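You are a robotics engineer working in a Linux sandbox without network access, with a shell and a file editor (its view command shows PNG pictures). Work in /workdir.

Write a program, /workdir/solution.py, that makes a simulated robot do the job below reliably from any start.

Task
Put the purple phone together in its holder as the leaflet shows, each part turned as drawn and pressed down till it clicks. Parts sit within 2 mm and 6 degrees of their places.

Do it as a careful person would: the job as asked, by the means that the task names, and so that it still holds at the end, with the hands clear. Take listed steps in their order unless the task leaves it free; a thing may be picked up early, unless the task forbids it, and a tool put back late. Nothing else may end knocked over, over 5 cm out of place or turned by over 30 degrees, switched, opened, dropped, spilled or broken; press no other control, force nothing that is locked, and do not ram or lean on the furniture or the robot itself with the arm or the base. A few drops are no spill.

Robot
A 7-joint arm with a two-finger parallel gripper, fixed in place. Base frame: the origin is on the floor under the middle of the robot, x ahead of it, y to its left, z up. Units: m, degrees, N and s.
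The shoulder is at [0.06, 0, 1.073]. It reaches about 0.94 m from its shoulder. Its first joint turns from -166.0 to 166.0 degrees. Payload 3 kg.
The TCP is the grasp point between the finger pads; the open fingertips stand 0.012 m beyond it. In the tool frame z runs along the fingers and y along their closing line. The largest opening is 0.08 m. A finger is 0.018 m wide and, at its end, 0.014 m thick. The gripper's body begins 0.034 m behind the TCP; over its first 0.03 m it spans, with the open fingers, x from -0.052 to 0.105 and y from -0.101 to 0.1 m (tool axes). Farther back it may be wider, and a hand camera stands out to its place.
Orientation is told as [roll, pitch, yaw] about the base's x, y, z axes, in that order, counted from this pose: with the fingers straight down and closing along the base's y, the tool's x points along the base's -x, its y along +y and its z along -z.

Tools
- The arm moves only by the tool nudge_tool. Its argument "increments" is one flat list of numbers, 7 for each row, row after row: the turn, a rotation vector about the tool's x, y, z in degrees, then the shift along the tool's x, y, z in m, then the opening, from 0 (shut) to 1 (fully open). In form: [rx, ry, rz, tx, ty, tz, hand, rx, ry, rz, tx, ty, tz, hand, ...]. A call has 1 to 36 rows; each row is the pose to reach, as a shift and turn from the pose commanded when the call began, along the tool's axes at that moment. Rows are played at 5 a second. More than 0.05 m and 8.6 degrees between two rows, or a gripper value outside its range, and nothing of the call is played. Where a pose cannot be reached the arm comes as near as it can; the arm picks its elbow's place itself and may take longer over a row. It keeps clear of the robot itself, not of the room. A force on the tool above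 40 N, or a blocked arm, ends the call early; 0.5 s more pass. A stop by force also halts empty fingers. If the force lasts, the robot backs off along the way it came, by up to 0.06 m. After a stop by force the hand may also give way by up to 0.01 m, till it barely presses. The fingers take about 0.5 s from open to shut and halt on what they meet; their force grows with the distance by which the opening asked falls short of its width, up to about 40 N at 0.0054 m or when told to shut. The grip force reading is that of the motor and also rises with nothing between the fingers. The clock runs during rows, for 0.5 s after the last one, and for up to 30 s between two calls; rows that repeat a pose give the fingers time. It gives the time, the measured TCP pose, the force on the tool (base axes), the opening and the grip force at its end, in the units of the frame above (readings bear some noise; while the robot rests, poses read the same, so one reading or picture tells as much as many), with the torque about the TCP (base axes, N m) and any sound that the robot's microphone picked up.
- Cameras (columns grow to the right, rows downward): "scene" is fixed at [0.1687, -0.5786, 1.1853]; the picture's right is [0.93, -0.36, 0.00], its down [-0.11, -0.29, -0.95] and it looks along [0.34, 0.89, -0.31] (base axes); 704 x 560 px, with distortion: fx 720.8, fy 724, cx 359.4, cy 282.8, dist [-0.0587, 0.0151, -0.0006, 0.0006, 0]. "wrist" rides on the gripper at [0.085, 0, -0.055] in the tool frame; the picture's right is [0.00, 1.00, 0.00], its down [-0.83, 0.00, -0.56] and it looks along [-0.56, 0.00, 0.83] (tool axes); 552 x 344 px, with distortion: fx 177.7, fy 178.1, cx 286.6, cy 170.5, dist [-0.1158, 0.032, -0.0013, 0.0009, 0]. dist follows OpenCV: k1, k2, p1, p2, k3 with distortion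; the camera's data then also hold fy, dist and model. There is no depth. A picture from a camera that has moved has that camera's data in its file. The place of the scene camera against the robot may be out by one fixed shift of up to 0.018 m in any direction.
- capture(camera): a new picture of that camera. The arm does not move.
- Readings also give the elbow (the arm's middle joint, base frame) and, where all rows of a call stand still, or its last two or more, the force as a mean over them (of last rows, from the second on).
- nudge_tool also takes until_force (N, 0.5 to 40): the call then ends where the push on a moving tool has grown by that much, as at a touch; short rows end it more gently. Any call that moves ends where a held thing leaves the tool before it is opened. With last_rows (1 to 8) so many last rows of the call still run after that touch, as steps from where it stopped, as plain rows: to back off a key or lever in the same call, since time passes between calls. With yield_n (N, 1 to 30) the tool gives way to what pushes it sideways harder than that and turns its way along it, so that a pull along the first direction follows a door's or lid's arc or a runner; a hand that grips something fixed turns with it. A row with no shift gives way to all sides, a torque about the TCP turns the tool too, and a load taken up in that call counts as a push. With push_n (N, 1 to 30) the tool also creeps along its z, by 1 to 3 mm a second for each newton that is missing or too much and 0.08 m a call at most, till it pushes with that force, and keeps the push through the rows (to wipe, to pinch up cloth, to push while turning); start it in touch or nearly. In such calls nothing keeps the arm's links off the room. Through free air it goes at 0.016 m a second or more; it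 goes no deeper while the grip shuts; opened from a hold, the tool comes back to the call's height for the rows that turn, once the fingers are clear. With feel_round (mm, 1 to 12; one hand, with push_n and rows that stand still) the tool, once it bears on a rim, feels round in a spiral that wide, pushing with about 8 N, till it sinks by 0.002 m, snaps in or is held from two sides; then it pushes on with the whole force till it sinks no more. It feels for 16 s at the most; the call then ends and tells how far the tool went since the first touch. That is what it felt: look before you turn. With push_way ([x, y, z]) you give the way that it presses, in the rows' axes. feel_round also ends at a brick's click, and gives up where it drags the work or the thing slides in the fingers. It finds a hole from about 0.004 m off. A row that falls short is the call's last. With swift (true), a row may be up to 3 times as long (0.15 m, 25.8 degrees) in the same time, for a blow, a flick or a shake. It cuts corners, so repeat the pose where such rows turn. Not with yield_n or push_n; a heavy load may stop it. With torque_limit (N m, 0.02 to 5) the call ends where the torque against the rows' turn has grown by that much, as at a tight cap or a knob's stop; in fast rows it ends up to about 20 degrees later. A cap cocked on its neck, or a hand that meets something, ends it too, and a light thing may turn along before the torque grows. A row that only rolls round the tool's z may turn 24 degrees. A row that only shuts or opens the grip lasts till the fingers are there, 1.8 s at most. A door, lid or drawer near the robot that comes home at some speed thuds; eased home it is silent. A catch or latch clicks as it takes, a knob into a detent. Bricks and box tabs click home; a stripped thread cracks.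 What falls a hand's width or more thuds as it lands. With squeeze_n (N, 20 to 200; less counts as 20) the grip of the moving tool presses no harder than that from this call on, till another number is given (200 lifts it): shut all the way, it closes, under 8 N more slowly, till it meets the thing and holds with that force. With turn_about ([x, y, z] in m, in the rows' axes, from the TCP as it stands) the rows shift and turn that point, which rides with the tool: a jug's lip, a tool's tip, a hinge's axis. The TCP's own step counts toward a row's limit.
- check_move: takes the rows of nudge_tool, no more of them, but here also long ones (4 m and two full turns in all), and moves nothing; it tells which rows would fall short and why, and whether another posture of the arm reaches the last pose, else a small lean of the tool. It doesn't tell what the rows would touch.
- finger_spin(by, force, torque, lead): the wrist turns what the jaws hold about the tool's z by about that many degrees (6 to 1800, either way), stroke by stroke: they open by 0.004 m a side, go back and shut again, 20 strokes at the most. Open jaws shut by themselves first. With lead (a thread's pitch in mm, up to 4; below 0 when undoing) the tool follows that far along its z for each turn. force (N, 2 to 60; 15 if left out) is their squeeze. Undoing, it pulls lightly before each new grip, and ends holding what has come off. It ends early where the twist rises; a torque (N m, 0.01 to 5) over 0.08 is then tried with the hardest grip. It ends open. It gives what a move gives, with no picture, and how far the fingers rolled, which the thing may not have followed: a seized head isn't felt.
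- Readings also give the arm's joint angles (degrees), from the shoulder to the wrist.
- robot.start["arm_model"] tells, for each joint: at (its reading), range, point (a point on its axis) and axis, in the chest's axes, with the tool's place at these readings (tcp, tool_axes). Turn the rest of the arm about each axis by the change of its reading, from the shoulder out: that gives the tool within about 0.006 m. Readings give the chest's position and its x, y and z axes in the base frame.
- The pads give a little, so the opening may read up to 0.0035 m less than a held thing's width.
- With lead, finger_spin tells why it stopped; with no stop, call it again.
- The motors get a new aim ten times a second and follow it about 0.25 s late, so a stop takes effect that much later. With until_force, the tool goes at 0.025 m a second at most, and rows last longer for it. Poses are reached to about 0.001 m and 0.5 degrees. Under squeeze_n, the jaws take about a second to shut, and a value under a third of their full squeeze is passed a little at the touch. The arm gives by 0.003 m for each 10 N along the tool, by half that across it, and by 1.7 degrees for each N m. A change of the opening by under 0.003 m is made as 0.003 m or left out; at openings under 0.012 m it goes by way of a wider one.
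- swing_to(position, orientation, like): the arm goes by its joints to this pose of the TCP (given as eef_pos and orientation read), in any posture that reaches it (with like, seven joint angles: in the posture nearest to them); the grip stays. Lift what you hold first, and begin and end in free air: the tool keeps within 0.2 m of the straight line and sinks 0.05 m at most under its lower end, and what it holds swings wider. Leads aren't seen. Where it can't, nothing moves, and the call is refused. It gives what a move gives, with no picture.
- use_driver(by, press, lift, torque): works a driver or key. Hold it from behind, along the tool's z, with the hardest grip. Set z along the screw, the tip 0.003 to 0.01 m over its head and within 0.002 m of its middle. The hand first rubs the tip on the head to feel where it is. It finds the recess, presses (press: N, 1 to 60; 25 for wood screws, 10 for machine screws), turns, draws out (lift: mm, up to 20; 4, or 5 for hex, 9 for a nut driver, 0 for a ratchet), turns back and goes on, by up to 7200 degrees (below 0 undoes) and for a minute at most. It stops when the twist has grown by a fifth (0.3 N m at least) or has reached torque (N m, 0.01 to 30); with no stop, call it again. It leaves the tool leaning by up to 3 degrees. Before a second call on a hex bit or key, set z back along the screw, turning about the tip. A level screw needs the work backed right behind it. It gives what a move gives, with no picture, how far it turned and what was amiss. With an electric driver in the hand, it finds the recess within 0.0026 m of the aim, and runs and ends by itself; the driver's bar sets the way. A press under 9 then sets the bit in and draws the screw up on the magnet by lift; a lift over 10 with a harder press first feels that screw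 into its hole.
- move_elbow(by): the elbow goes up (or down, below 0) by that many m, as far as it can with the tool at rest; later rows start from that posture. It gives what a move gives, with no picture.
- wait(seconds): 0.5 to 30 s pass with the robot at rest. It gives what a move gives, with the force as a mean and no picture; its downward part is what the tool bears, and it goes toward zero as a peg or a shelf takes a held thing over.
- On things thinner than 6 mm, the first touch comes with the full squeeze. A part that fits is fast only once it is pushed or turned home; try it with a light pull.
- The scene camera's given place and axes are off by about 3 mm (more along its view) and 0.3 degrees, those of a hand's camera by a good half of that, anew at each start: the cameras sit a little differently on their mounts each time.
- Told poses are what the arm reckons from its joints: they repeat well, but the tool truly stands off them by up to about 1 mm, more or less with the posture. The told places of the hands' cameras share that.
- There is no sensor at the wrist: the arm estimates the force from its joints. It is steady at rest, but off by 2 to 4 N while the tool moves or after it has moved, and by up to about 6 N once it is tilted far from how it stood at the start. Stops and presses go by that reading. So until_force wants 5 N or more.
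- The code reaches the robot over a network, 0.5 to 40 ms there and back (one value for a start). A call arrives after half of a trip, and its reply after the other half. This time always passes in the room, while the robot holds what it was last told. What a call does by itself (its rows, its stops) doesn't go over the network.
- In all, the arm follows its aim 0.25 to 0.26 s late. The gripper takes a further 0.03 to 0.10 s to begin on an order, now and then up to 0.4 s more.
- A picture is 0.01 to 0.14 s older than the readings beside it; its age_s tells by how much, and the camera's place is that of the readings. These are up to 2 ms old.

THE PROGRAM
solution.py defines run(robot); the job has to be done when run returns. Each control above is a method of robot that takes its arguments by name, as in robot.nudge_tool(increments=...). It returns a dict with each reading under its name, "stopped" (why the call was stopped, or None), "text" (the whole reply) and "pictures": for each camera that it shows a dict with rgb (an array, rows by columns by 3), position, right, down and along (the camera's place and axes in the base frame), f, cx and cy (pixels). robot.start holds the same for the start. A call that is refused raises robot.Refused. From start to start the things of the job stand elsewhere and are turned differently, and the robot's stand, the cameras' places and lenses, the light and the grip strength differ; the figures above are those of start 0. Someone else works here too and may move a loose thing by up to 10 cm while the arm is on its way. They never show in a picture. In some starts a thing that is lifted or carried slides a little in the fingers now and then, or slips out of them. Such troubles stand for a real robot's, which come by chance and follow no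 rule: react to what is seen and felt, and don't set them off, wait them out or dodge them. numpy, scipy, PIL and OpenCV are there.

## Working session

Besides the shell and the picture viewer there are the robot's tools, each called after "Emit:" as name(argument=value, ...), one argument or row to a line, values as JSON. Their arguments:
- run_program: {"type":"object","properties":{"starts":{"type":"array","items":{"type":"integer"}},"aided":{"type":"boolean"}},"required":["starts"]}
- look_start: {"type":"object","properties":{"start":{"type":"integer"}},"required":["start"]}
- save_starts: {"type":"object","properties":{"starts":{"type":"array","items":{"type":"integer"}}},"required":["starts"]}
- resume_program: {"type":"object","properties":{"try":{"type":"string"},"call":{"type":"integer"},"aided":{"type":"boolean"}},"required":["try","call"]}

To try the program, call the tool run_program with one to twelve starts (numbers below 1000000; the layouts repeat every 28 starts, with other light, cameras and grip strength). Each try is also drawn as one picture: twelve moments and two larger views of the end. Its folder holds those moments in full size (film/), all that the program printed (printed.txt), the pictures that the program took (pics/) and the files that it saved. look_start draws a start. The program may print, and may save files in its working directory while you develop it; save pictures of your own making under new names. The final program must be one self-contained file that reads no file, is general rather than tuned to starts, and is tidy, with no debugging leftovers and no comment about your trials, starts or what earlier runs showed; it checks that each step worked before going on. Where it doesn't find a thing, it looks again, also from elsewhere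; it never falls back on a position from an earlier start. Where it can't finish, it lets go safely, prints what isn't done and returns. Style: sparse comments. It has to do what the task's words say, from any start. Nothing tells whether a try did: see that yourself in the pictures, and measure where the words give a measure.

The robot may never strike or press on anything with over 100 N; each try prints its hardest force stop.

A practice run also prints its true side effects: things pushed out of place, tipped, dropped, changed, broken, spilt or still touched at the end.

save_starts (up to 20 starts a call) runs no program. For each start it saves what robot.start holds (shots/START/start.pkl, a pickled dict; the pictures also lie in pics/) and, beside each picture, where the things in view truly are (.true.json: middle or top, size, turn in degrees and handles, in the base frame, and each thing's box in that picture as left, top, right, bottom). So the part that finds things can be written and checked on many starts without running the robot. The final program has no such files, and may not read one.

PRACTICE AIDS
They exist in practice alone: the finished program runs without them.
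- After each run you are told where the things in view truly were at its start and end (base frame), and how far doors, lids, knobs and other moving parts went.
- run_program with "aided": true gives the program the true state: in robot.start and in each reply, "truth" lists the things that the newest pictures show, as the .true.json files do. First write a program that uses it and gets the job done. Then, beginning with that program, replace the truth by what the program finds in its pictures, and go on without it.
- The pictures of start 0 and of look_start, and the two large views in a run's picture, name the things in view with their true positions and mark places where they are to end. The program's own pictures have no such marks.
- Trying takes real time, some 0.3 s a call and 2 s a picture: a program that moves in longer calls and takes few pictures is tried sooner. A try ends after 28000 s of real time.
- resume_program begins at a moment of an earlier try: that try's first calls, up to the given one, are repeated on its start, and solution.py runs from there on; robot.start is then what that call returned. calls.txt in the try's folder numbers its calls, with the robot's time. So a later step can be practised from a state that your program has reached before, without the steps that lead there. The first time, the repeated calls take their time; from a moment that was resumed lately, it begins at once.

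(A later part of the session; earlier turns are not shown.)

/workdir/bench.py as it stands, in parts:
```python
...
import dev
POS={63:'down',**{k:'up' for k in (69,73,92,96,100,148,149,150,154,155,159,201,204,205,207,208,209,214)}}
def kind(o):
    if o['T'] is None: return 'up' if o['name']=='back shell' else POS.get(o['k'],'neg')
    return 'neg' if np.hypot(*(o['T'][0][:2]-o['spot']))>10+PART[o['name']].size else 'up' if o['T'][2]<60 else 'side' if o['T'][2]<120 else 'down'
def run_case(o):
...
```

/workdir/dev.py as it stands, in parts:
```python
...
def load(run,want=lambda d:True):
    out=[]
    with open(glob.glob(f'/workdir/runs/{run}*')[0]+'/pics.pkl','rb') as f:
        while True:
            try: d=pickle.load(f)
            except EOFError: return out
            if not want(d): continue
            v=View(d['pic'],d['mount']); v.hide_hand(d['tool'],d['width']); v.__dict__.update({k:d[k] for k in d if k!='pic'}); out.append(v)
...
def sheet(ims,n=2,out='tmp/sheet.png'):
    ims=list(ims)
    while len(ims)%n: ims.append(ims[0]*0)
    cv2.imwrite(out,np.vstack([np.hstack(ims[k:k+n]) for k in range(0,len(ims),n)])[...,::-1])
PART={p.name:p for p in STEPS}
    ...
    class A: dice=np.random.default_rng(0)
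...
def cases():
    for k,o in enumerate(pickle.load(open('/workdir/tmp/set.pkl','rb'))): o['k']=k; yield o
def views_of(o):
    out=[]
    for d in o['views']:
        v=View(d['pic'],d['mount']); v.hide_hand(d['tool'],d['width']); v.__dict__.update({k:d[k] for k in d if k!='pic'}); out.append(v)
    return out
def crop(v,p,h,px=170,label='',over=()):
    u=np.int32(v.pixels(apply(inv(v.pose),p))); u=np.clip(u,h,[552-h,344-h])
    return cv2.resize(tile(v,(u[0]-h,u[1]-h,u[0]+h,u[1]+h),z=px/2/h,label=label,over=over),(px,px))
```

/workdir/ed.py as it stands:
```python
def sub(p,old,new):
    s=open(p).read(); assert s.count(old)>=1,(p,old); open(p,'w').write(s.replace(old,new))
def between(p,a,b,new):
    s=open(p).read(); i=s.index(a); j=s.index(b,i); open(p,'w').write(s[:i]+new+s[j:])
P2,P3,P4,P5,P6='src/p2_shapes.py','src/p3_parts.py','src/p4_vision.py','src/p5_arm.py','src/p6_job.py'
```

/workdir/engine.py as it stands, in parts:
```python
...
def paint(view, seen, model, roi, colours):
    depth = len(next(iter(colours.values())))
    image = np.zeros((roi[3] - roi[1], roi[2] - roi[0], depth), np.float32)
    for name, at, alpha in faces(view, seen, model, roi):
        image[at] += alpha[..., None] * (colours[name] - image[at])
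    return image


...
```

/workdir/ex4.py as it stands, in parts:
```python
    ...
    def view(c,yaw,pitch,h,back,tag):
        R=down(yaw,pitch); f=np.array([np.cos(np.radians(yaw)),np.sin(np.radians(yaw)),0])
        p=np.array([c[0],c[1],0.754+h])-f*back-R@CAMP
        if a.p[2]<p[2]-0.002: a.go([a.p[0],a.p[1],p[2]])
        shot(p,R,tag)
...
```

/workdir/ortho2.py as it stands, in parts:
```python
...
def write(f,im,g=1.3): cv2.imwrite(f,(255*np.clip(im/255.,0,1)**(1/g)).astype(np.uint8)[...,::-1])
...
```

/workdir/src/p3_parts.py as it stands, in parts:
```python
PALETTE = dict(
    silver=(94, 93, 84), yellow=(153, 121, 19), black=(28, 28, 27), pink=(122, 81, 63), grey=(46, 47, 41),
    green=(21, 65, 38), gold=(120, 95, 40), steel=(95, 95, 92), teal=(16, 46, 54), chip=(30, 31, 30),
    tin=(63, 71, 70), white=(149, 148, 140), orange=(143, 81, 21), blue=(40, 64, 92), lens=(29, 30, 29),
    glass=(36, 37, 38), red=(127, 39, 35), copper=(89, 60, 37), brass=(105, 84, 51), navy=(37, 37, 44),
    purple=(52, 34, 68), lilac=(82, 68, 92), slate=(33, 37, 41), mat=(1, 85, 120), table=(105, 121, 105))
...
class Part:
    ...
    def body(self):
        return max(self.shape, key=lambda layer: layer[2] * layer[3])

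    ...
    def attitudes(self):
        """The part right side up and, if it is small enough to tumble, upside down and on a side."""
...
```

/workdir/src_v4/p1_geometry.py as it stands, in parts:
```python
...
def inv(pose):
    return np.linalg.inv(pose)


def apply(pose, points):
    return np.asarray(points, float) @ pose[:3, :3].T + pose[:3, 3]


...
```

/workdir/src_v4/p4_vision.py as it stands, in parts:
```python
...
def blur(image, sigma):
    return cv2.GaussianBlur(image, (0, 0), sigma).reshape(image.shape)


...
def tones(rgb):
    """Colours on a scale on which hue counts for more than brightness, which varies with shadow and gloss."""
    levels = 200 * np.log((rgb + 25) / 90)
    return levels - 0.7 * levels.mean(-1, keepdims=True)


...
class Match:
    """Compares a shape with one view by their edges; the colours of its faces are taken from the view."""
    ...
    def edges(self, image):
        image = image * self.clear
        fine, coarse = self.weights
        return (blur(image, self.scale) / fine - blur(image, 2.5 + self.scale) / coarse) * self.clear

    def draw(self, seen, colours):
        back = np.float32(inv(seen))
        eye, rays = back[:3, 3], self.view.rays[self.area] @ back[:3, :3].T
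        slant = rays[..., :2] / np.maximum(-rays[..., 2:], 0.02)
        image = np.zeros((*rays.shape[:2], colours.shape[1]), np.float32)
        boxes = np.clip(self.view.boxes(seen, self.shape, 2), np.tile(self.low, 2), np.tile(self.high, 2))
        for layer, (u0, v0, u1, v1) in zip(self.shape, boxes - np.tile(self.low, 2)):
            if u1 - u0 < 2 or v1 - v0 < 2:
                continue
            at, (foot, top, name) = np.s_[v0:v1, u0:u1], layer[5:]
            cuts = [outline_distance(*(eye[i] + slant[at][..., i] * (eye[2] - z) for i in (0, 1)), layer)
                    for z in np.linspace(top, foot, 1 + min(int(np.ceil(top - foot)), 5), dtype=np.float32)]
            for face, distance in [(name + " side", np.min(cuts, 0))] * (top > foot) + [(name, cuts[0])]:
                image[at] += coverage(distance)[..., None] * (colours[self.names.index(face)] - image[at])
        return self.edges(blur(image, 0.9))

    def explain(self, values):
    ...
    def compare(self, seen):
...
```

View /workdir/tmp/sheet.png

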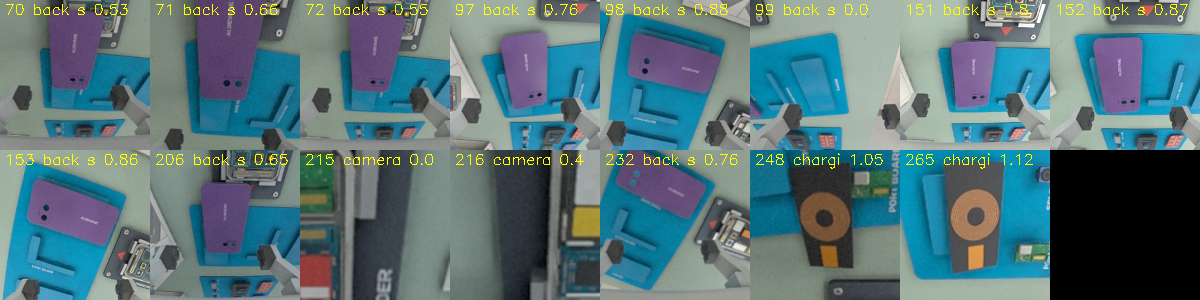

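```bash
cd /workdir; python3 - <<'E'
from ed import *
sub('bench.py',"209,214)","209,214,248,265)")
sub('bench.py',"if o['name']=='back shell' else","if o['name']=='back shell' and o['k']!=99 else")
sub(P4,"    def draw(self, seen, colours):\n","    def paint(self, seen, colours):\n")
sub(P4,"""        return self.edges(blur(image, 0.9))
""","""        return blur(image, 0.9)

    def draw(self, seen, colours):
        return self.edges(self.paint(seen, colours))
""")
E
cat > feat.py <<'E'
from bench import *
def resemblance(view,shape,pose,slack=0.3,side=0.3):
    seen=inv(view.pose)@pose; m=Match(view,shape,seen,0.7)
    if not m.usable: return 0.0
    faces=m.paint(seen,np.eye(len(m.names),dtype=np.float32)); cover=faces.sum(2,keepdims=True); photo=view.rgb[m.area]
    known=np.float32(cover<0.01)*m.clear
    ground=sum(blur(photo*known,s)/s**3 for s in (1.5,4,10,25))/(sum(blur(known,s)/s**3 for s in (1.5,4,10,25))+1e-12)
    inside=(cover*m.clear)[...,0]>0.05
    if inside.sum()<10: return 0.0
    pal=np.array([PALETTE[n.split()[0]] for n in m.names],float)*view.bal; isside=np.array([' ' in n for n in m.names])
    pal[isside]*=0.8
    rest=(photo-(1-cover)*ground)[inside]; A=(faces[inside][:,None,:]*pal.T[None]).reshape(-1,len(pal)); b=rest.ravel()
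    w=np.diag(0.03*(A**2).sum(0)/np.where(isside,side,slack)**2*0.3+1)
    g=np.linalg.solve(A.T@A+w,A.T@b+w@np.ones(len(pal))).clip(0.45,1.9)
    model=(1-cover)*ground+faces@(pal*g[:,None])
    d=lambda im:np.linalg.norm(tones(np.maximum(im,0))-tones(photo),axis=2)[inside].mean()
    return 1-(d(model)+2)/(d(ground)+2)
if __name__=='__main__':
    H=pickle.load(open('tmp/hyp.pkl','rb')); out=[]
    for o in cases():
        vs=views_of(o); p=PART[o['name']]; K=kind(o)
        for v in vs: v.bal=np.ones(3)
        for h in H[o['k']]:
            ly=p.attitudes[h['att']]; h['C']=[resemblance(v,ly.shape,h['pose']) for v in vs]
            Ss=[]
            for v in vs:
                m=Match(v,ly.shape,inv(v.pose)@h['pose'],0.7)
                if m.usable: m.compare(inv(v.pose)@h['pose']); Ss.append(m.score)
            h['Sm']=np.mean(Ss) if Ss else 0
            ok=K!='neg' and (h['att']==0)==(K=='up')
            e=0 if o['T'] is None else np.hypot(*(apply(h['pose'],[0,0,ly.body[6]/2])[:2]-o['T'][0][:2]))
            h.update(k=o['k'],name=o['name'],K=K,ok=bool(ok and e<3),e=e); out.append(h)
    pickle.dump(out,open('tmp/feat.pkl','wb'))
E
time python3 feat.py; cat > ev.py <<'E'
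import pickle,numpy as np,sys,collections
F=pickle.load(open('tmp/feat.pkl','rb')); by=collections.defaultdict(list)
for h in F: h['c']=np.mean(h['C']); h['cm']=np.median(h['C']); by[h['k']].append(h)
def ev(expr,verbose=False):
    f=eval('lambda L,F,S,Sm,c,cm,att,**_:'+expr); pos=[];neg=[];wrong=[]
    for k,hs in by.items():
        h=max(hs,key=lambda h:f(**h)*(not h['buried'])); s=f(**h)*(not h['buried'])
        (neg if h['K']=='neg' else pos if h['ok'] else wrong).append((round(float(s),2),k,h['name'][:5],h['K'][0]+str(h['att'])+'*'*any(x['ok'] for x in hs)))
    P,N=np.array([p[0] for p in pos]),np.array([n[0] for n in neg])
    print(expr,'| ok',len(pos),'wrong',len(wrong),'AUC %.3f'%(P[:,None]>N).mean(),'pos pct',np.percentile(P,[2,5,10,25,50]).round(2),'neg pct',np.percentile(N,[50,75,90,95,100]).round(2))
    if verbose: print(' low',sorted(pos)[:12]); print(' neg',sorted(neg)[-10:]); print(' wrong',sorted(wrong))
if __name__=='__main__':
    for e in sys.argv[1:]: ev(e.lstrip('!'),e[0]=='!')
E
python3 ev.py '!0.6*L+0.4*S+0.2*(0.25 if att else F)' '!c' 'cm' 'S' 'Sm' 'L' 'c+Sm' 'c+Sm+L'
```

```text
0.6*L+0.4*S+0.2*(0.25 if att else F) | ok 179 wrong 9 AUC 0.964 pos pct [0.36 0.48 0.64 0.76 0.93] neg pct [0.24 0.44 0.56 0.62 0.78]
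 low [(0.0, 226, 'squar', 's2*'), (0.0, 229, 'squar', 's2*'), (0.21, 214, 'camer', 'u0*'), (0.34, 7, 'logic', 'u0*'), (0.37, 76, 'port ', 'd1*'), (0.41, 13, 'logic', 'u0*'), (0.43, 109, 'coin ', 's2*'), (0.43, 173, 'coin ', 's2*'), (0.44, 63, 'anten', 'd1*'), (0.48, 170, 'coin ', 's2*'), (0.52, 106, 'ear s', 's3*'), (0.52, 114, 'coin ', 'd1*')]
 neg [(0.56, 94, 'anten', 'n1'), (0.59, 227, 'squar', 'n1'), (0.6, 130, 'squar', 'n2'), (0.61, 278, 'link ', 'n0'), (0.62, 228, 'squar', 'n1'), (0.62, 231, 'squar', 'n1'), (0.63, 195, 'link ', 'n0'), (0.65, 57, 'link ', 'n0'), (0.73, 122, 'squar', 'n0'), (0.78, 68, 'anten', 'n1')]
 wrong [(0.0, 209, 'camer', 'u2'), (0.32, 155, 'camer', 'u1*'), (0.37, 92, 'anten', 'u1*'), (0.4, 159, 'camer', 'u1*'), (0.52, 204, 'anten', 'u1*'), (0.62, 245, 'link ', 's0*'), (0.66, 267, 'link ', 's0*'), (0.67, 266, 'link ', 's0*'), (0.99, 260, 'micro', 'd0*')]
c | ok 184 wrong 4 AUC 0.953 pos pct [0.02 0.18 0.49 0.68 0.81] neg pct [0.   0.22 0.53 0.61 0.8 ]
 low [(-0.2, 75, 'port ', 'd1*'), (0.0, 226, 'squar', 's2*'), (0.0, 229, 'squar', 's2*'), (0.02, 76, 'port ', 'd1*'), (0.02, 173, 'coin ', 's2*'), (0.03, 7, 'logic', 'u0*'), (0.08, 170, 'coin ', 's2*'), (0.11, 109, 'coin ', 's2*'), (0.15, 155, 'camer', 'u0*'), (0.18, 214, 'camer', 'u0*'), (0.19, 204, 'anten', 'u0*'), (0.34, 13, 'logic', 'u0*')]
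 neg [(0.53, 122, 'squar', 'n0'), (0.56, 67, 'anten', 'n1'), (0.57, 55, 'long ', 'n2'), (0.57, 157, 'camer', 'n1'), (0.58, 140, 'long ', 'n0'), (0.63, 93, 'anten', 'n1'), (0.66, 68, 'anten', 'n0'), (0.69, 227, 'squar', 'n1'), (0.73, 228, 'squar', 'n1'), (0.8, 231, 'squar', 'n1')]
 wrong [(0.0, 209, 'camer', 'u2'), (0.35, 92, 'anten', 'u1*'), (0.7, 134, 'wide ', 'd0*'), (0.74, 159, 'camer', 'u1*')]
cm | ok 183 wrong 5 AUC 0.939 pos pct [0.04 0.28 0.52 0.68 0.82] neg pct [0.   0.33 0.63 0.71 0.8 ]
S | ok 170 wrong 18 AUC 0.953 pos pct [0.09 0.26 0.34 0.5  0.67] neg pct [0.02 0.2  0.3  0.37 0.68]
Sm | ok 170 wrong 18 AUC 0.945 pos pct [0.19 0.31 0.42 0.55 0.7 ] neg pct [0.12 0.31 0.43 0.48 0.74]
L | ok 175 wrong 13 AUC 0.933 pos pct [0.4  0.48 0.56 0.76 0.88] neg pct [0.27 0.58 0.65 0.71 0.78]
c+Sm | ok 179 wrong 9 AUC 0.966 pos pct [0.32 0.5  1.1  1.26 1.54] neg pct [0.   0.45 0.93 1.12 1.4 ]
c+Sm+L | ok 182 wrong 6 AUC 0.968 pos pct [0.74 1.25 1.71 1.97 2.41] neg pct [-0.    0.96  1.47  1.76  2.15]
real	0m11.415s
user	0m11.380s
sys	0m0.227s
```

```bash
cd /workdir; cat > t6.py <<'E'
from bench import *
F=pickle.load(open('tmp/feat.pkl','rb')); ims=[]; K=[int(a) for a in sys.argv[1:]]
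C=list(cases())
for k in K:
    o=C[k]; vs=views_of(o); p=PART[o['name']]; hs=[h for h in F if h['k']==k]; h=max(hs,key=lambda h:(h['ok'],np.mean(h['C'])))
    ly=p.attitudes[h['att']]
    for i in (0,2): ims.append(crop(vs[i],h['pose'][:3,3],int(min(14+p.size*1.5,150)),px=150,label=f"{k} {p.name[:5]} {h['K'][0]}{h['att']} {h['C'][i]:.2f}",over=[([l for l in ly.shape if l[6]>l[5]],h['pose'])] if i else ()))
sheet(ims,8)
E
python3 t6.py 226 227 228 231 122 68 260 75 76 173 109 134 159 93 157 140 55 67 7 245
```

```text
(no output)
```

View /workdir/tmp/sheet.png

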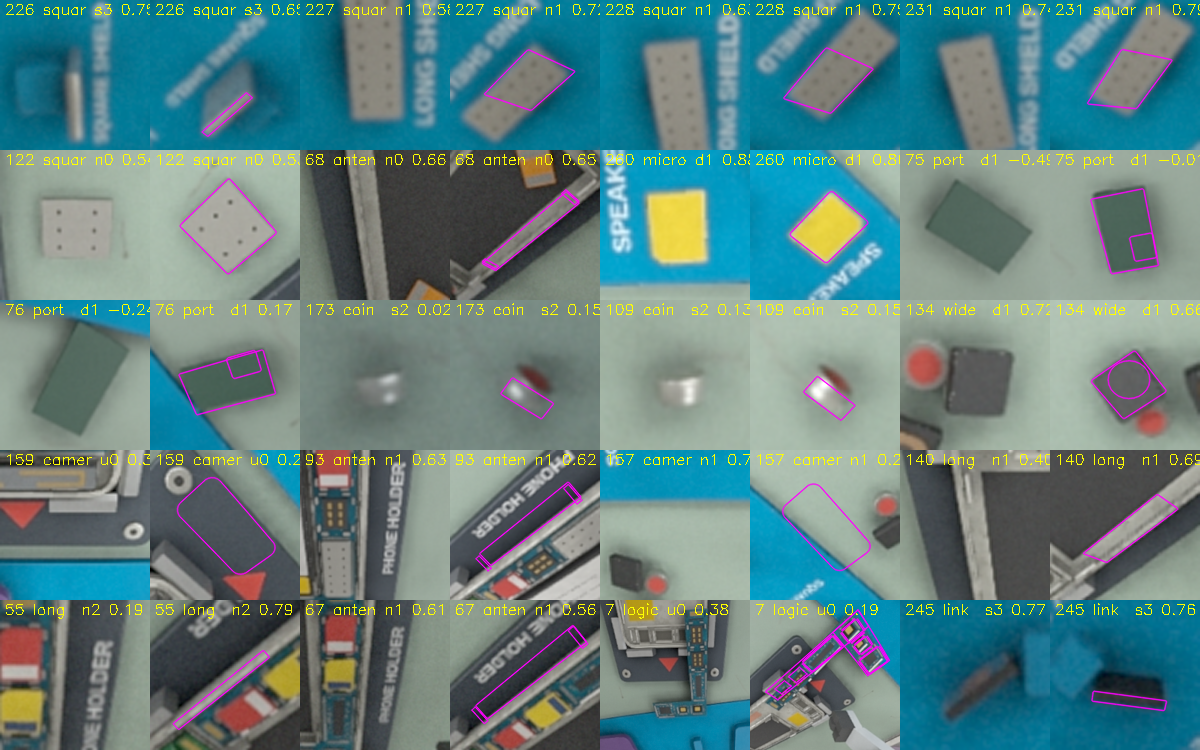

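```bash
cd /workdir; python3 - <<'E'
from ed import *
sub('bench.py',"155,159,","155,")
sub('bench.py',"def kind(o):\n","def kind(o):\n    if o['k']==122: return 'up'\n")
between('feat.py',"def resemblance","if __name__",'''def resemblance(view,shape,pose,grey=1,W=0.1,ring=0.05):
    seen=inv(view.pose)@pose; m=Match(view,shape,seen,0.7)
    if not m.usable: return 0.0
    faces=m.paint(seen,np.eye(len(m.names),dtype=np.float32)); cover=faces.sum(2,keepdims=True); photo=view.rgb[m.area]
    known=np.float32(cover<0.01)*m.clear
    ground=sum(blur(photo*known,s)/s**3 for s in (1.5,4,10,25))/(sum(blur(known,s)/s**3 for s in (1.5,4,10,25))+1e-12)
    inside=(cover*m.clear)[...,0]>ring
    if inside.sum()<10: return 0.0
    pal=np.array([PALETTE[n.split()[0]] for n in m.names],float); isside=np.array([' ' in n for n in m.names])
    rest=(photo-(1-cover)*ground)[inside]
    B=np.stack([faces[...,~isside]@pal[~isside],faces[...,isside]@pal[isside],cover*np.ones(3)*30*grey],-1)
    A=B[inside].reshape(-1,3); b=rest.ravel(); w=np.diag(W*(A**2).sum(0)+1)
    g=np.linalg.solve(A.T@A+w,A.T@b+w@[1,.8,0]).clip([.45,.3,-.2],[1.9,1.5,1.5])
    model=(1-cover)*ground+B@g
    d=lambda im:np.linalg.norm(tones(np.maximum(im,0))-tones(photo),axis=2)[inside].mean()
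    return 1-(d(model)+2)/(d(ground)+2)
''')
sub('feat.py',"h['C']=[resemblance(v,ly.shape,h['pose']) for v in vs]","h['C']=[resemblance(v,ly.shape,h['pose'],**eval(sys.argv[1])) for v in vs]")
sub('feat.py',"            ok=K!=","            if o['k'] in (226,229): h['buried']=False\n            ok=K!=")
sub('feat.py',"e=0 if o['T'] is None else","e=0 if o['T'] is None or o['k']==122 else")
E
for a in "dict(grey=0)" "dict(grey=1)" "dict(grey=1,W=0.02)"; do python3 feat.py "$a"; python3 ev.py '!c' | cut -c1-420; done; python3 - <<'E'
from ev import *
for k in (260,134,245,266,267,226,92,204,155,75,173,195,57,278):
    print(k,by[k][0]['name'],by[k][0]['K'],[(h['att'],'ok'*h['ok'],*[round(float(h[x]),2) for x in ('L','F','S','c')]) for h in by[k] if not h['buried']])
E
```

```text
c | ok 185 wrong 3 AUC 0.959 pos pct [0.06 0.41 0.52 0.67 0.81] neg pct [0.   0.22 0.56 0.63 0.8 ]
 low [(-0.2, 75, 'port ', 'd1*'), (0.02, 7, 'logic', 'u0*'), (0.02, 76, 'port ', 'd1*'), (0.02, 173, 'coin ', 's2*'), (0.08, 170, 'coin ', 's2*'), (0.11, 109, 'coin ', 's2*'), (0.13, 214, 'camer', 'u0*'), (0.14, 204, 'anten', 'u0*'), (0.32, 13, 'logic', 'u0*'), (0.4, 63, 'anten', 'd1*'), (0.43, 194, 'link ', 's3*'), (0.44, 164, 'port ', 'u0*')]
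 neg [(0.56, 67, 'anten', 'n1'), (0.57, 55, 'long ', 'n2'), (0.57, 157, 'camer', 'n1'), (0.59, 140, 'long ', 'n0'), (0.62, 93, 'anten', 'n1'), (0.64, 68, 'anten', 'n0'), (0.69, 227, 'squar', 'n1'), (0.73, 228, 'squar', 'n1'), (0.74, 159, 'camer', 'n1'), (0.8, 231, 'squar', 'n1')]
 wrong [(0.0, 209, 'camer', 'u2'), (0.14, 155, 'camer', 'u1*'), (0.35, 92, 'anten', 'u1*')]
c | ok 185 wrong 3 AUC 0.965 pos pct [0.14 0.45 0.52 0.68 0.82] neg pct [-0.    0.25  0.54  0.64  0.8 ]
 low [(0.02, 173, 'coin ', 's2*'), (0.08, 170, 'coin ', 's2*'), (0.1, 109, 'coin ', 's2*'), (0.11, 7, 'logic', 'u0*'), (0.15, 214, 'camer', 'u0*'), (0.17, 204, 'anten', 'u0*'), (0.4, 13, 'logic', 'u0*'), (0.41, 75, 'port ', 'd1*'), (0.43, 63, 'anten', 'd1*'), (0.45, 114, 'coin ', 'd1*'), (0.46, 164, 'port ', 'u0*'), (0.47, 52, 'long ', 's2*')]
 neg [(0.54, 58, 'link ', 'n3'), (0.57, 55, 'long ', 'n2'), (0.57, 93, 'anten', 'n1'), (0.58, 157, 'camer', 'n1'), (0.59, 140, 'long ', 'n0'), (0.68, 68, 'anten', 'n0'), (0.69, 227, 'squar', 'n1'), (0.74, 159, 'camer', 'n1'), (0.74, 228, 'squar', 'n1'), (0.8, 231, 'squar', 'n1')]
 wrong [(0.0, 209, 'camer', 'u2'), (0.14, 155, 'camer', 'u1*'), (0.36, 92, 'anten', 'u1*')]
c | ok 185 wrong 3 AUC 0.965 pos pct [0.13 0.47 0.55 0.68 0.82] neg pct [-0.    0.27  0.56  0.65  0.8 ]
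 low [(0.02, 173, 'coin ', 's2*'), (0.08, 170, 'coin ', 's2*'), (0.1, 109, 'coin ', 's2*'), (0.13, 7, 'logic', 'u0*'), (0.13, 214, 'camer', 'u0*'), (0.19, 204, 'anten', 'u0*'), (0.41, 13, 'logic', 'u0*'), (0.45, 114, 'coin ', 'd1*'), (0.46, 194, 'link ', 's3*'), (0.47, 52, 'long ', 's2*'), (0.47, 53, 'long ', 'u0*'), (0.48, 164, 'port ', 'u0*')]
 neg [(0.56, 64, 'anten', 'n1'), (0.57, 55, 'long ', 'n2'), (0.58, 140, 'long ', 'n0'), (0.58, 157, 'camer', 'n1'), (0.61, 93, 'anten', 'n1'), (0.69, 227, 'squar', 'n1'), (0.7, 68, 'anten', 'n0'), (0.74, 159, 'camer', 'n1'), (0.74, 228, 'squar', 'n1'), (0.8, 231, 'squar', 'n1')]
 wrong [(0.0, 209, 'camer', 'u2'), (0.14, 155, 'camer', 'u1*'), (0.35, 92, 'anten', 'u1*')]
260 micro sim down [(0, '', 0.92, 0.52, 0.83, 0.79), (1, 'ok', 0.98, 0.0, 0.82, 0.88)]
134 wide camera down [(0, '', 0.42, 0.02, 0.33, 0.57), (1, 'ok', 0.6, 0.0, 0.3, 0.73), (2, '', 0.34, 0.0, 0.28, 0.53)]
245 link board side [(0, '', 0.72, 0.78, 0.08, -1.45), (1, 'ok', 0.65, 0.0, 0.19, -0.1), (2, 'ok', 0.37, 0.0, 0.21, 0.61), (3, 'ok', 0.65, 0.0, 0.42, 0.75)]
266 link board side [(0, '', 0.75, 0.8, 0.15, -1.18), (1, 'ok', 0.66, 0.0, 0.06, -0.44), (2, 'ok', 0.54, 0.0, 0.28, 0.7)]
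267 link board side [(0, '', 0.72, 0.76, 0.2, -0.71), (1, 'ok', 0.68, 0.0, 0.03, -0.11), (2, 'ok', 0.53, 0.0, 0.42, 0.75), (3, '', 0.47, 0.0, 0.01, -5.6)]
226 square shield side [(2, 'ok', 0.68, 0.0, 0.6, 0.66), (3, 'ok', 0.72, 0.0, 0.61, 0.68)]
92 antenna cover up [(0, 'ok', 0.43, 0.0, 0.25, 0.19), (1, '', 0.39, 0.08, 0.21, 0.35), (2, '', 0.14, 0.0, 0.17, 0.08)]
204 antenna cover up [(0, 'ok', 0.46, 0.0, 0.4, 0.19), (1, '', 0.5, 0.0, 0.44, 0.09), (2, '', 0.26, 0.0, 0.24, 0.12)]
155 camera bezel up [(0, 'ok', 0.41, 0.0, 0.11, 0.06), (1, '', 0.38, 0.0, 0.12, 0.14)]
75 port board down [(1, 'ok', 0.81, 0.0, 0.67, 0.7)]
173 coin motor side [(0, '', 0.28, 0.0, 0.29, -0.79), (2, 'ok', 0.45, 0.0, 0.28, 0.02)]
195 link board neg [(0, '', 0.65, 0.72, 0.25, -2.72), (1, '', 0.51, 0.0, 0.02, -9.0), (2, '', 0.4, 0.0, 0.06, -0.69)]
57 link board neg [(0, '', 0.65, 0.71, 0.31, -2.38), (2, '', 0.39, 0.0, 0.12, -0.32), (3, '', 0.4, 0.0, 0.28, 0.36)]
278 link board neg [(0, '', 0.63, 0.71, 0.24, -2.34), (2, '', 0.43, 0.0, 0.02, -2.6), (3, '', 0.35, 0.0, 0.03, -5.44)]
```

```bash
cd /workdir; python3 feat.py "dict(grey=1,W=0.05)"; python3 - <<'E'
from ev import *
from scipy.optimize import minimize
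for h in F: h['cm']=min(h['C'])
hs=[h for h in F if not h['buried'] and (h['ok'] or h['K']=='neg' or True)]
X=np.array([[h['L'],h['S'],max(h['c'],-.3),max(h['cm'],-.3),h['F'] if not h['att'] else .4,1] for h in hs]); y=np.array([h['ok'] for h in hs])*2-1
w=minimize(lambda w:np.logaddexp(0,-y*(X@w)).sum()+.02*(w[:-1]**2).sum(),np.zeros(6)).x; print(w)
for e in ['0.35*L+0.3*S+0.35*max(c,-.3)','0.3*L+0.3*S+0.4*max(cm,-.3)','!0.35*L+0.3*S+0.35*max(cm,-.3)+0.1*(0.5 if att else F)','0.35*L+0.3*S+0.35*max(c,-.3)+0.1*(0.5 if att else F)']: ev(e.lstrip('!'),e[0]=='!')
E
```

```text
[-3.38475473  3.71869533  3.34332068 -0.83470598  7.38692419 -4.12106045]
0.35*L+0.3*S+0.35*max(c,-.3) | ok 185 wrong 3 AUC 0.978 pos pct [0.29 0.46 0.56 0.65 0.79] neg pct [0.06 0.3  0.46 0.53 0.7 ]
0.3*L+0.3*S+0.4*max(cm,-.3) | ok 186 wrong 2 AUC 0.978 pos pct [0.22 0.4  0.55 0.64 0.78] neg pct [0.   0.18 0.41 0.48 0.68]
0.35*L+0.3*S+0.35*max(cm,-.3)+0.1*(0.5 if att else F) | ok 183 wrong 5 AUC 0.979 pos pct [0.3  0.45 0.59 0.71 0.86] neg pct [0.07 0.28 0.47 0.54 0.74]
 low [(0.1, 214, 'camer', 'u0*'), (0.12, 7, 'logic', 'u0*'), (0.25, 173, 'coin ', 's2*'), (0.28, 204, 'anten', 'u0*'), (0.31, 109, 'coin ', 's2*'), (0.32, 13, 'logic', 'u0*'), (0.34, 170, 'coin ', 's2*'), (0.44, 63, 'anten', 'd1*'), (0.45, 76, 'port ', 'd1*'), (0.45, 164, 'port ', 'u0*'), (0.49, 114, 'coin ', 'd1*'), (0.53, 145, 'long ', 'u0*')]
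 neg [(0.47, 58, 'link ', 'n3'), (0.47, 67, 'anten', 'n1'), (0.47, 140, 'long ', 'n0'), (0.51, 159, 'camer', 'n1'), (0.52, 93, 'anten', 'n1'), (0.55, 130, 'squar', 'n2'), (0.58, 227, 'squar', 'n1'), (0.63, 228, 'squar', 'n1'), (0.66, 231, 'squar', 'n1'), (0.74, 68, 'anten', 'n1')]
 wrong [(0.0, 209, 'camer', 'u2'), (0.15, 92, 'anten', 'u1*'), (0.26, 155, 'camer', 'u1*'), (0.84, 224, 'squar', 'u1*'), (0.91, 233, 'squar', 'u1*')]
0.35*L+0.3*S+0.35*max(c,-.3)+0.1*(0.5 if att else F) | ok 182 wrong 6 AUC 0.980 pos pct [0.34 0.54 0.6  0.73 0.87] neg pct [0.11 0.36 0.51 0.55 0.75]
```

```bash
cd /workdir; python3 - <<'E'
from ev import *
for h in F: h['cm']=min(h['C'])
e='0.3*L+0.3*S+0.4*max(cm,-.3)'; ev(e,True); f=eval('lambda L,F,S,Sm,c,cm,att,**_:'+e)
out=[]
for k,hs in by.items():
    if hs[0]['K']=='neg' or not any(h['ok'] for h in hs): continue
    a=max((h for h in hs if h['ok']),key=lambda h:f(**h)); b=max((h for h in hs if (h['att']==0)!=(a['att']==0) and not h['buried']),key=lambda h:f(**h),default=None)
    if b: u=a if not a['att'] else b; out.append((round(float(f(**a)-f(**b)),2),k,a['name'][:6],a['K'][0],'F%.2f'%u['F']))
print(sorted(out)[:26])
print([(h['K'][0],round(h['F'],2)) for h in F if 'shield' in h['name'] and h['att']==0 and h['K']!='neg'])
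E
```

```text
0.3*L+0.3*S+0.4*max(cm,-.3) | ok 186 wrong 2 AUC 0.978 pos pct [0.22 0.4  0.55 0.64 0.78] neg pct [0.   0.18 0.41 0.48 0.68]
 low [(0.05, 7, 'logic', 'u0*'), (0.07, 214, 'camer', 'u0*'), (0.08, 92, 'anten', 'u0*'), (0.17, 173, 'coin ', 's2*'), (0.24, 109, 'coin ', 's2*'), (0.26, 13, 'logic', 'u0*'), (0.26, 204, 'anten', 'u0*'), (0.27, 170, 'coin ', 's2*'), (0.36, 164, 'port ', 'u0*'), (0.39, 63, 'anten', 'd1*'), (0.41, 76, 'port ', 'd1*'), (0.44, 114, 'coin ', 'd1*')]
 neg [(0.41, 67, 'anten', 'n1'), (0.42, 58, 'link ', 'n3'), (0.45, 140, 'long ', 'n0'), (0.46, 93, 'anten', 'n1'), (0.47, 159, 'camer', 'n1'), (0.48, 130, 'squar', 'n2'), (0.53, 227, 'squar', 'n0'), (0.57, 228, 'squar', 'n1'), (0.62, 231, 'squar', 'n0'), (0.68, 68, 'anten', 'n1')]
 wrong [(0.0, 209, 'camer', 'u2'), (0.19, 155, 'camer', 'u1*')]
[(-0.01, 155, 'camera', 'u', 'F0.00'), (0.0, 230, 'square', 'd', 'F0.00'), (0.01, 89, 'long s', 'u', 'F0.50'), (0.01, 224, 'square', 'u', 'F0.28'), (0.01, 233, 'square', 'u', 'F0.39'), (0.01, 272, 'long s', 'u', 'F0.43'), (0.02, 92, 'antenn', 'u', 'F0.00'), (0.02, 192, 'long s', 'u', 'F0.46'), (0.05, 37, 'square', 'u', 'F0.37'), (0.05, 259, 'micro ', 'd', 'F0.39'), (0.05, 260, 'micro ', 'd', 'F0.52'), (0.05, 261, 'micro ', 'd', 'F0.25'), (0.06, 85, 'square', 'u', 'F0.40'), (0.06, 88, 'micro ', 'd', 'F0.34'), (0.06, 177, 'square', 'u', 'F0.40'), (0.06, 181, 'square', 'u', 'F0.39'), (0.07, 44, 'square', 'u', 'F0.39'), (0.07, 76, 'port b', 'd', 'F0.10'), (0.07, 137, 'wide c', 'd', 'F0.18'), (0.07, 143, 'long s', 'u', 'F0.57'), (0.07, 145, 'long s', 'u', 'F0.53'), (0.07, 249, 'square', 'u', 'F0.44'), (0.08, 122, 'square', 'u', 'F0.46'), (0.08, 134, 'wide c', 'd', 'F0.02'), (0.08, 142, 'long s', 'u', 'F0.53'), (0.08, 179, 'square', 'u', 'F0.39')]
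[('u', 0.37), ('u', 0.39), ('s', 0.02), ('u', 0.41), ('u', 0.4), ('u', 0.5), ('u', 0.46), ('u', 0.53), ('u', 0.57), ('u', 0.53), ('u', 0.4), ('u', 0.39), ('u', 0.39), ('u', 0.46), ('u', 0.28), ('d', 0.0), ('u', 0.39), ('u', 0.44), ('u', 0.43)]
```

```bash
cd /workdir; python3 - <<'E'
from ed import *
sub('feat.py',"W=0.1,ring=0.05)","W=0.05,ring=0,sig=(1.5,4,10,25),P=1)")
sub('feat.py',"for s in (1.5,4,10,25))","for s in sig)")
sub('feat.py',"inside=(cover*m.clear)[...,0]>ring","inside=cv2.dilate(np.float32(cover>0.05),np.ones((2*ring+1,)*2))*m.clear[...,0]>0")
sub('feat.py',"axis=2)[inside].mean()","axis=2)[inside].__pow__(P).mean()**(1/P)")
open('ev.py','a').write('''
def margins(e):
    f=eval('lambda L,F,S,Sm,c,cm,att,**_:'+e); out=[]
    for k,hs in by.items():
        if hs[0]['K']=='neg' or not any(h['ok'] for h in hs): continue
        a=max((h for h in hs if h['ok']),key=lambda h:f(**h)); b=max((h for h in hs if (h['att']==0)!=(a['att']==0) and not h['buried']),key=lambda h:f(**h),default=None)
        if b: out.append((round(float(f(**a)-f(**b)),2),k,a['name'][:3]+a['K'][0]))
    print(' '.join('%s:%d%s'%o for o in sorted(out)[:14]))
''')
sub('ev.py',"np.median(h['C'])","min(h['C'])")
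E
for a in "dict()" "dict(P=2)" "dict(ring=2,sig=(4,10,25))" "dict(ring=2,sig=(4,10,25),P=2)" "dict(ring=3,sig=(7,25),P=2)"; do echo $a; python3 feat.py "$a"; python3 -c "
from ev import *
e='0.3*L+0.3*S+0.4*max(cm,-.3)+(0 if att else .2*(min(F,.3)-.15))'; ev(e); margins(e)" | cut -d'|' -f2; done
```

```text
dict()
 ok 185 wrong 3 AUC 0.982 pos pct [0.24 0.42 0.57 0.66 0.8 ] neg pct [0.02 0.2  0.41 0.48 0.68]
-0.04:155camu -0.01:92antu 0.02:259micd 0.02:260micd 0.03:88micd 0.03:224squu 0.03:230squd 0.03:261micd 0.04:89lonu 0.04:233squu 0.04:272lonu 0.05:192lonu 0.06:137widd 0.07:204antu
dict(P=2)
 ok 185 wrong 3 AUC 0.983 pos pct [0.27 0.42 0.57 0.65 0.8 ] neg pct [0.03 0.22 0.41 0.49 0.69]
-0.09:155camu -0.01:92antu 0.03:76pord 0.03:224squu 0.03:230squd 0.03:260micd 0.04:88micd 0.04:89lonu 0.04:233squu 0.04:259micd 0.04:272lonu 0.05:137widd 0.05:192lonu 0.05:261micd
dict(ring=2,sig=(4,10,25))
 ok 185 wrong 3 AUC 0.982 pos pct [0.24 0.39 0.54 0.63 0.78] neg pct [0.02 0.21 0.38 0.45 0.65]
-0.04:155camu -0.01:92antu 0.02:259micd 0.02:260micd 0.03:88micd 0.03:224squu 0.03:230squd 0.03:261micd 0.04:89lonu 0.04:233squu 0.04:272lonu 0.05:137widd 0.05:192lonu 0.05:204antu
dict(ring=2,sig=(4,10,25),P=2)
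 ok 184 wrong 4 AUC 0.984 pos pct [0.27 0.41 0.54 0.64 0.79] neg pct [0.03 0.21 0.4  0.46 0.66]
-0.09:155camu -0.01:92antu -0.0:76pord 0.02:260micd 0.03:88micd 0.03:224squu 0.03:230squd 0.03:259micd 0.04:89lonu 0.04:233squu 0.04:261micd 0.04:272lonu 0.05:137widd 0.05:192lonu
dict(ring=3,sig=(7,25),P=2)
 ok 184 wrong 4 AUC 0.984 pos pct [0.26 0.39 0.52 0.6  0.76] neg pct [0.04 0.21 0.36 0.43 0.63]
-0.09:155camu -0.02:76pord -0.01:92antu 0.02:204antu 0.02:260micd 0.03:88micd 0.03:224squu 0.03:230squd 0.03:259micd 0.04:89lonu 0.04:137widd 0.04:233squu 0.04:261micd 0.04:272lonu
```

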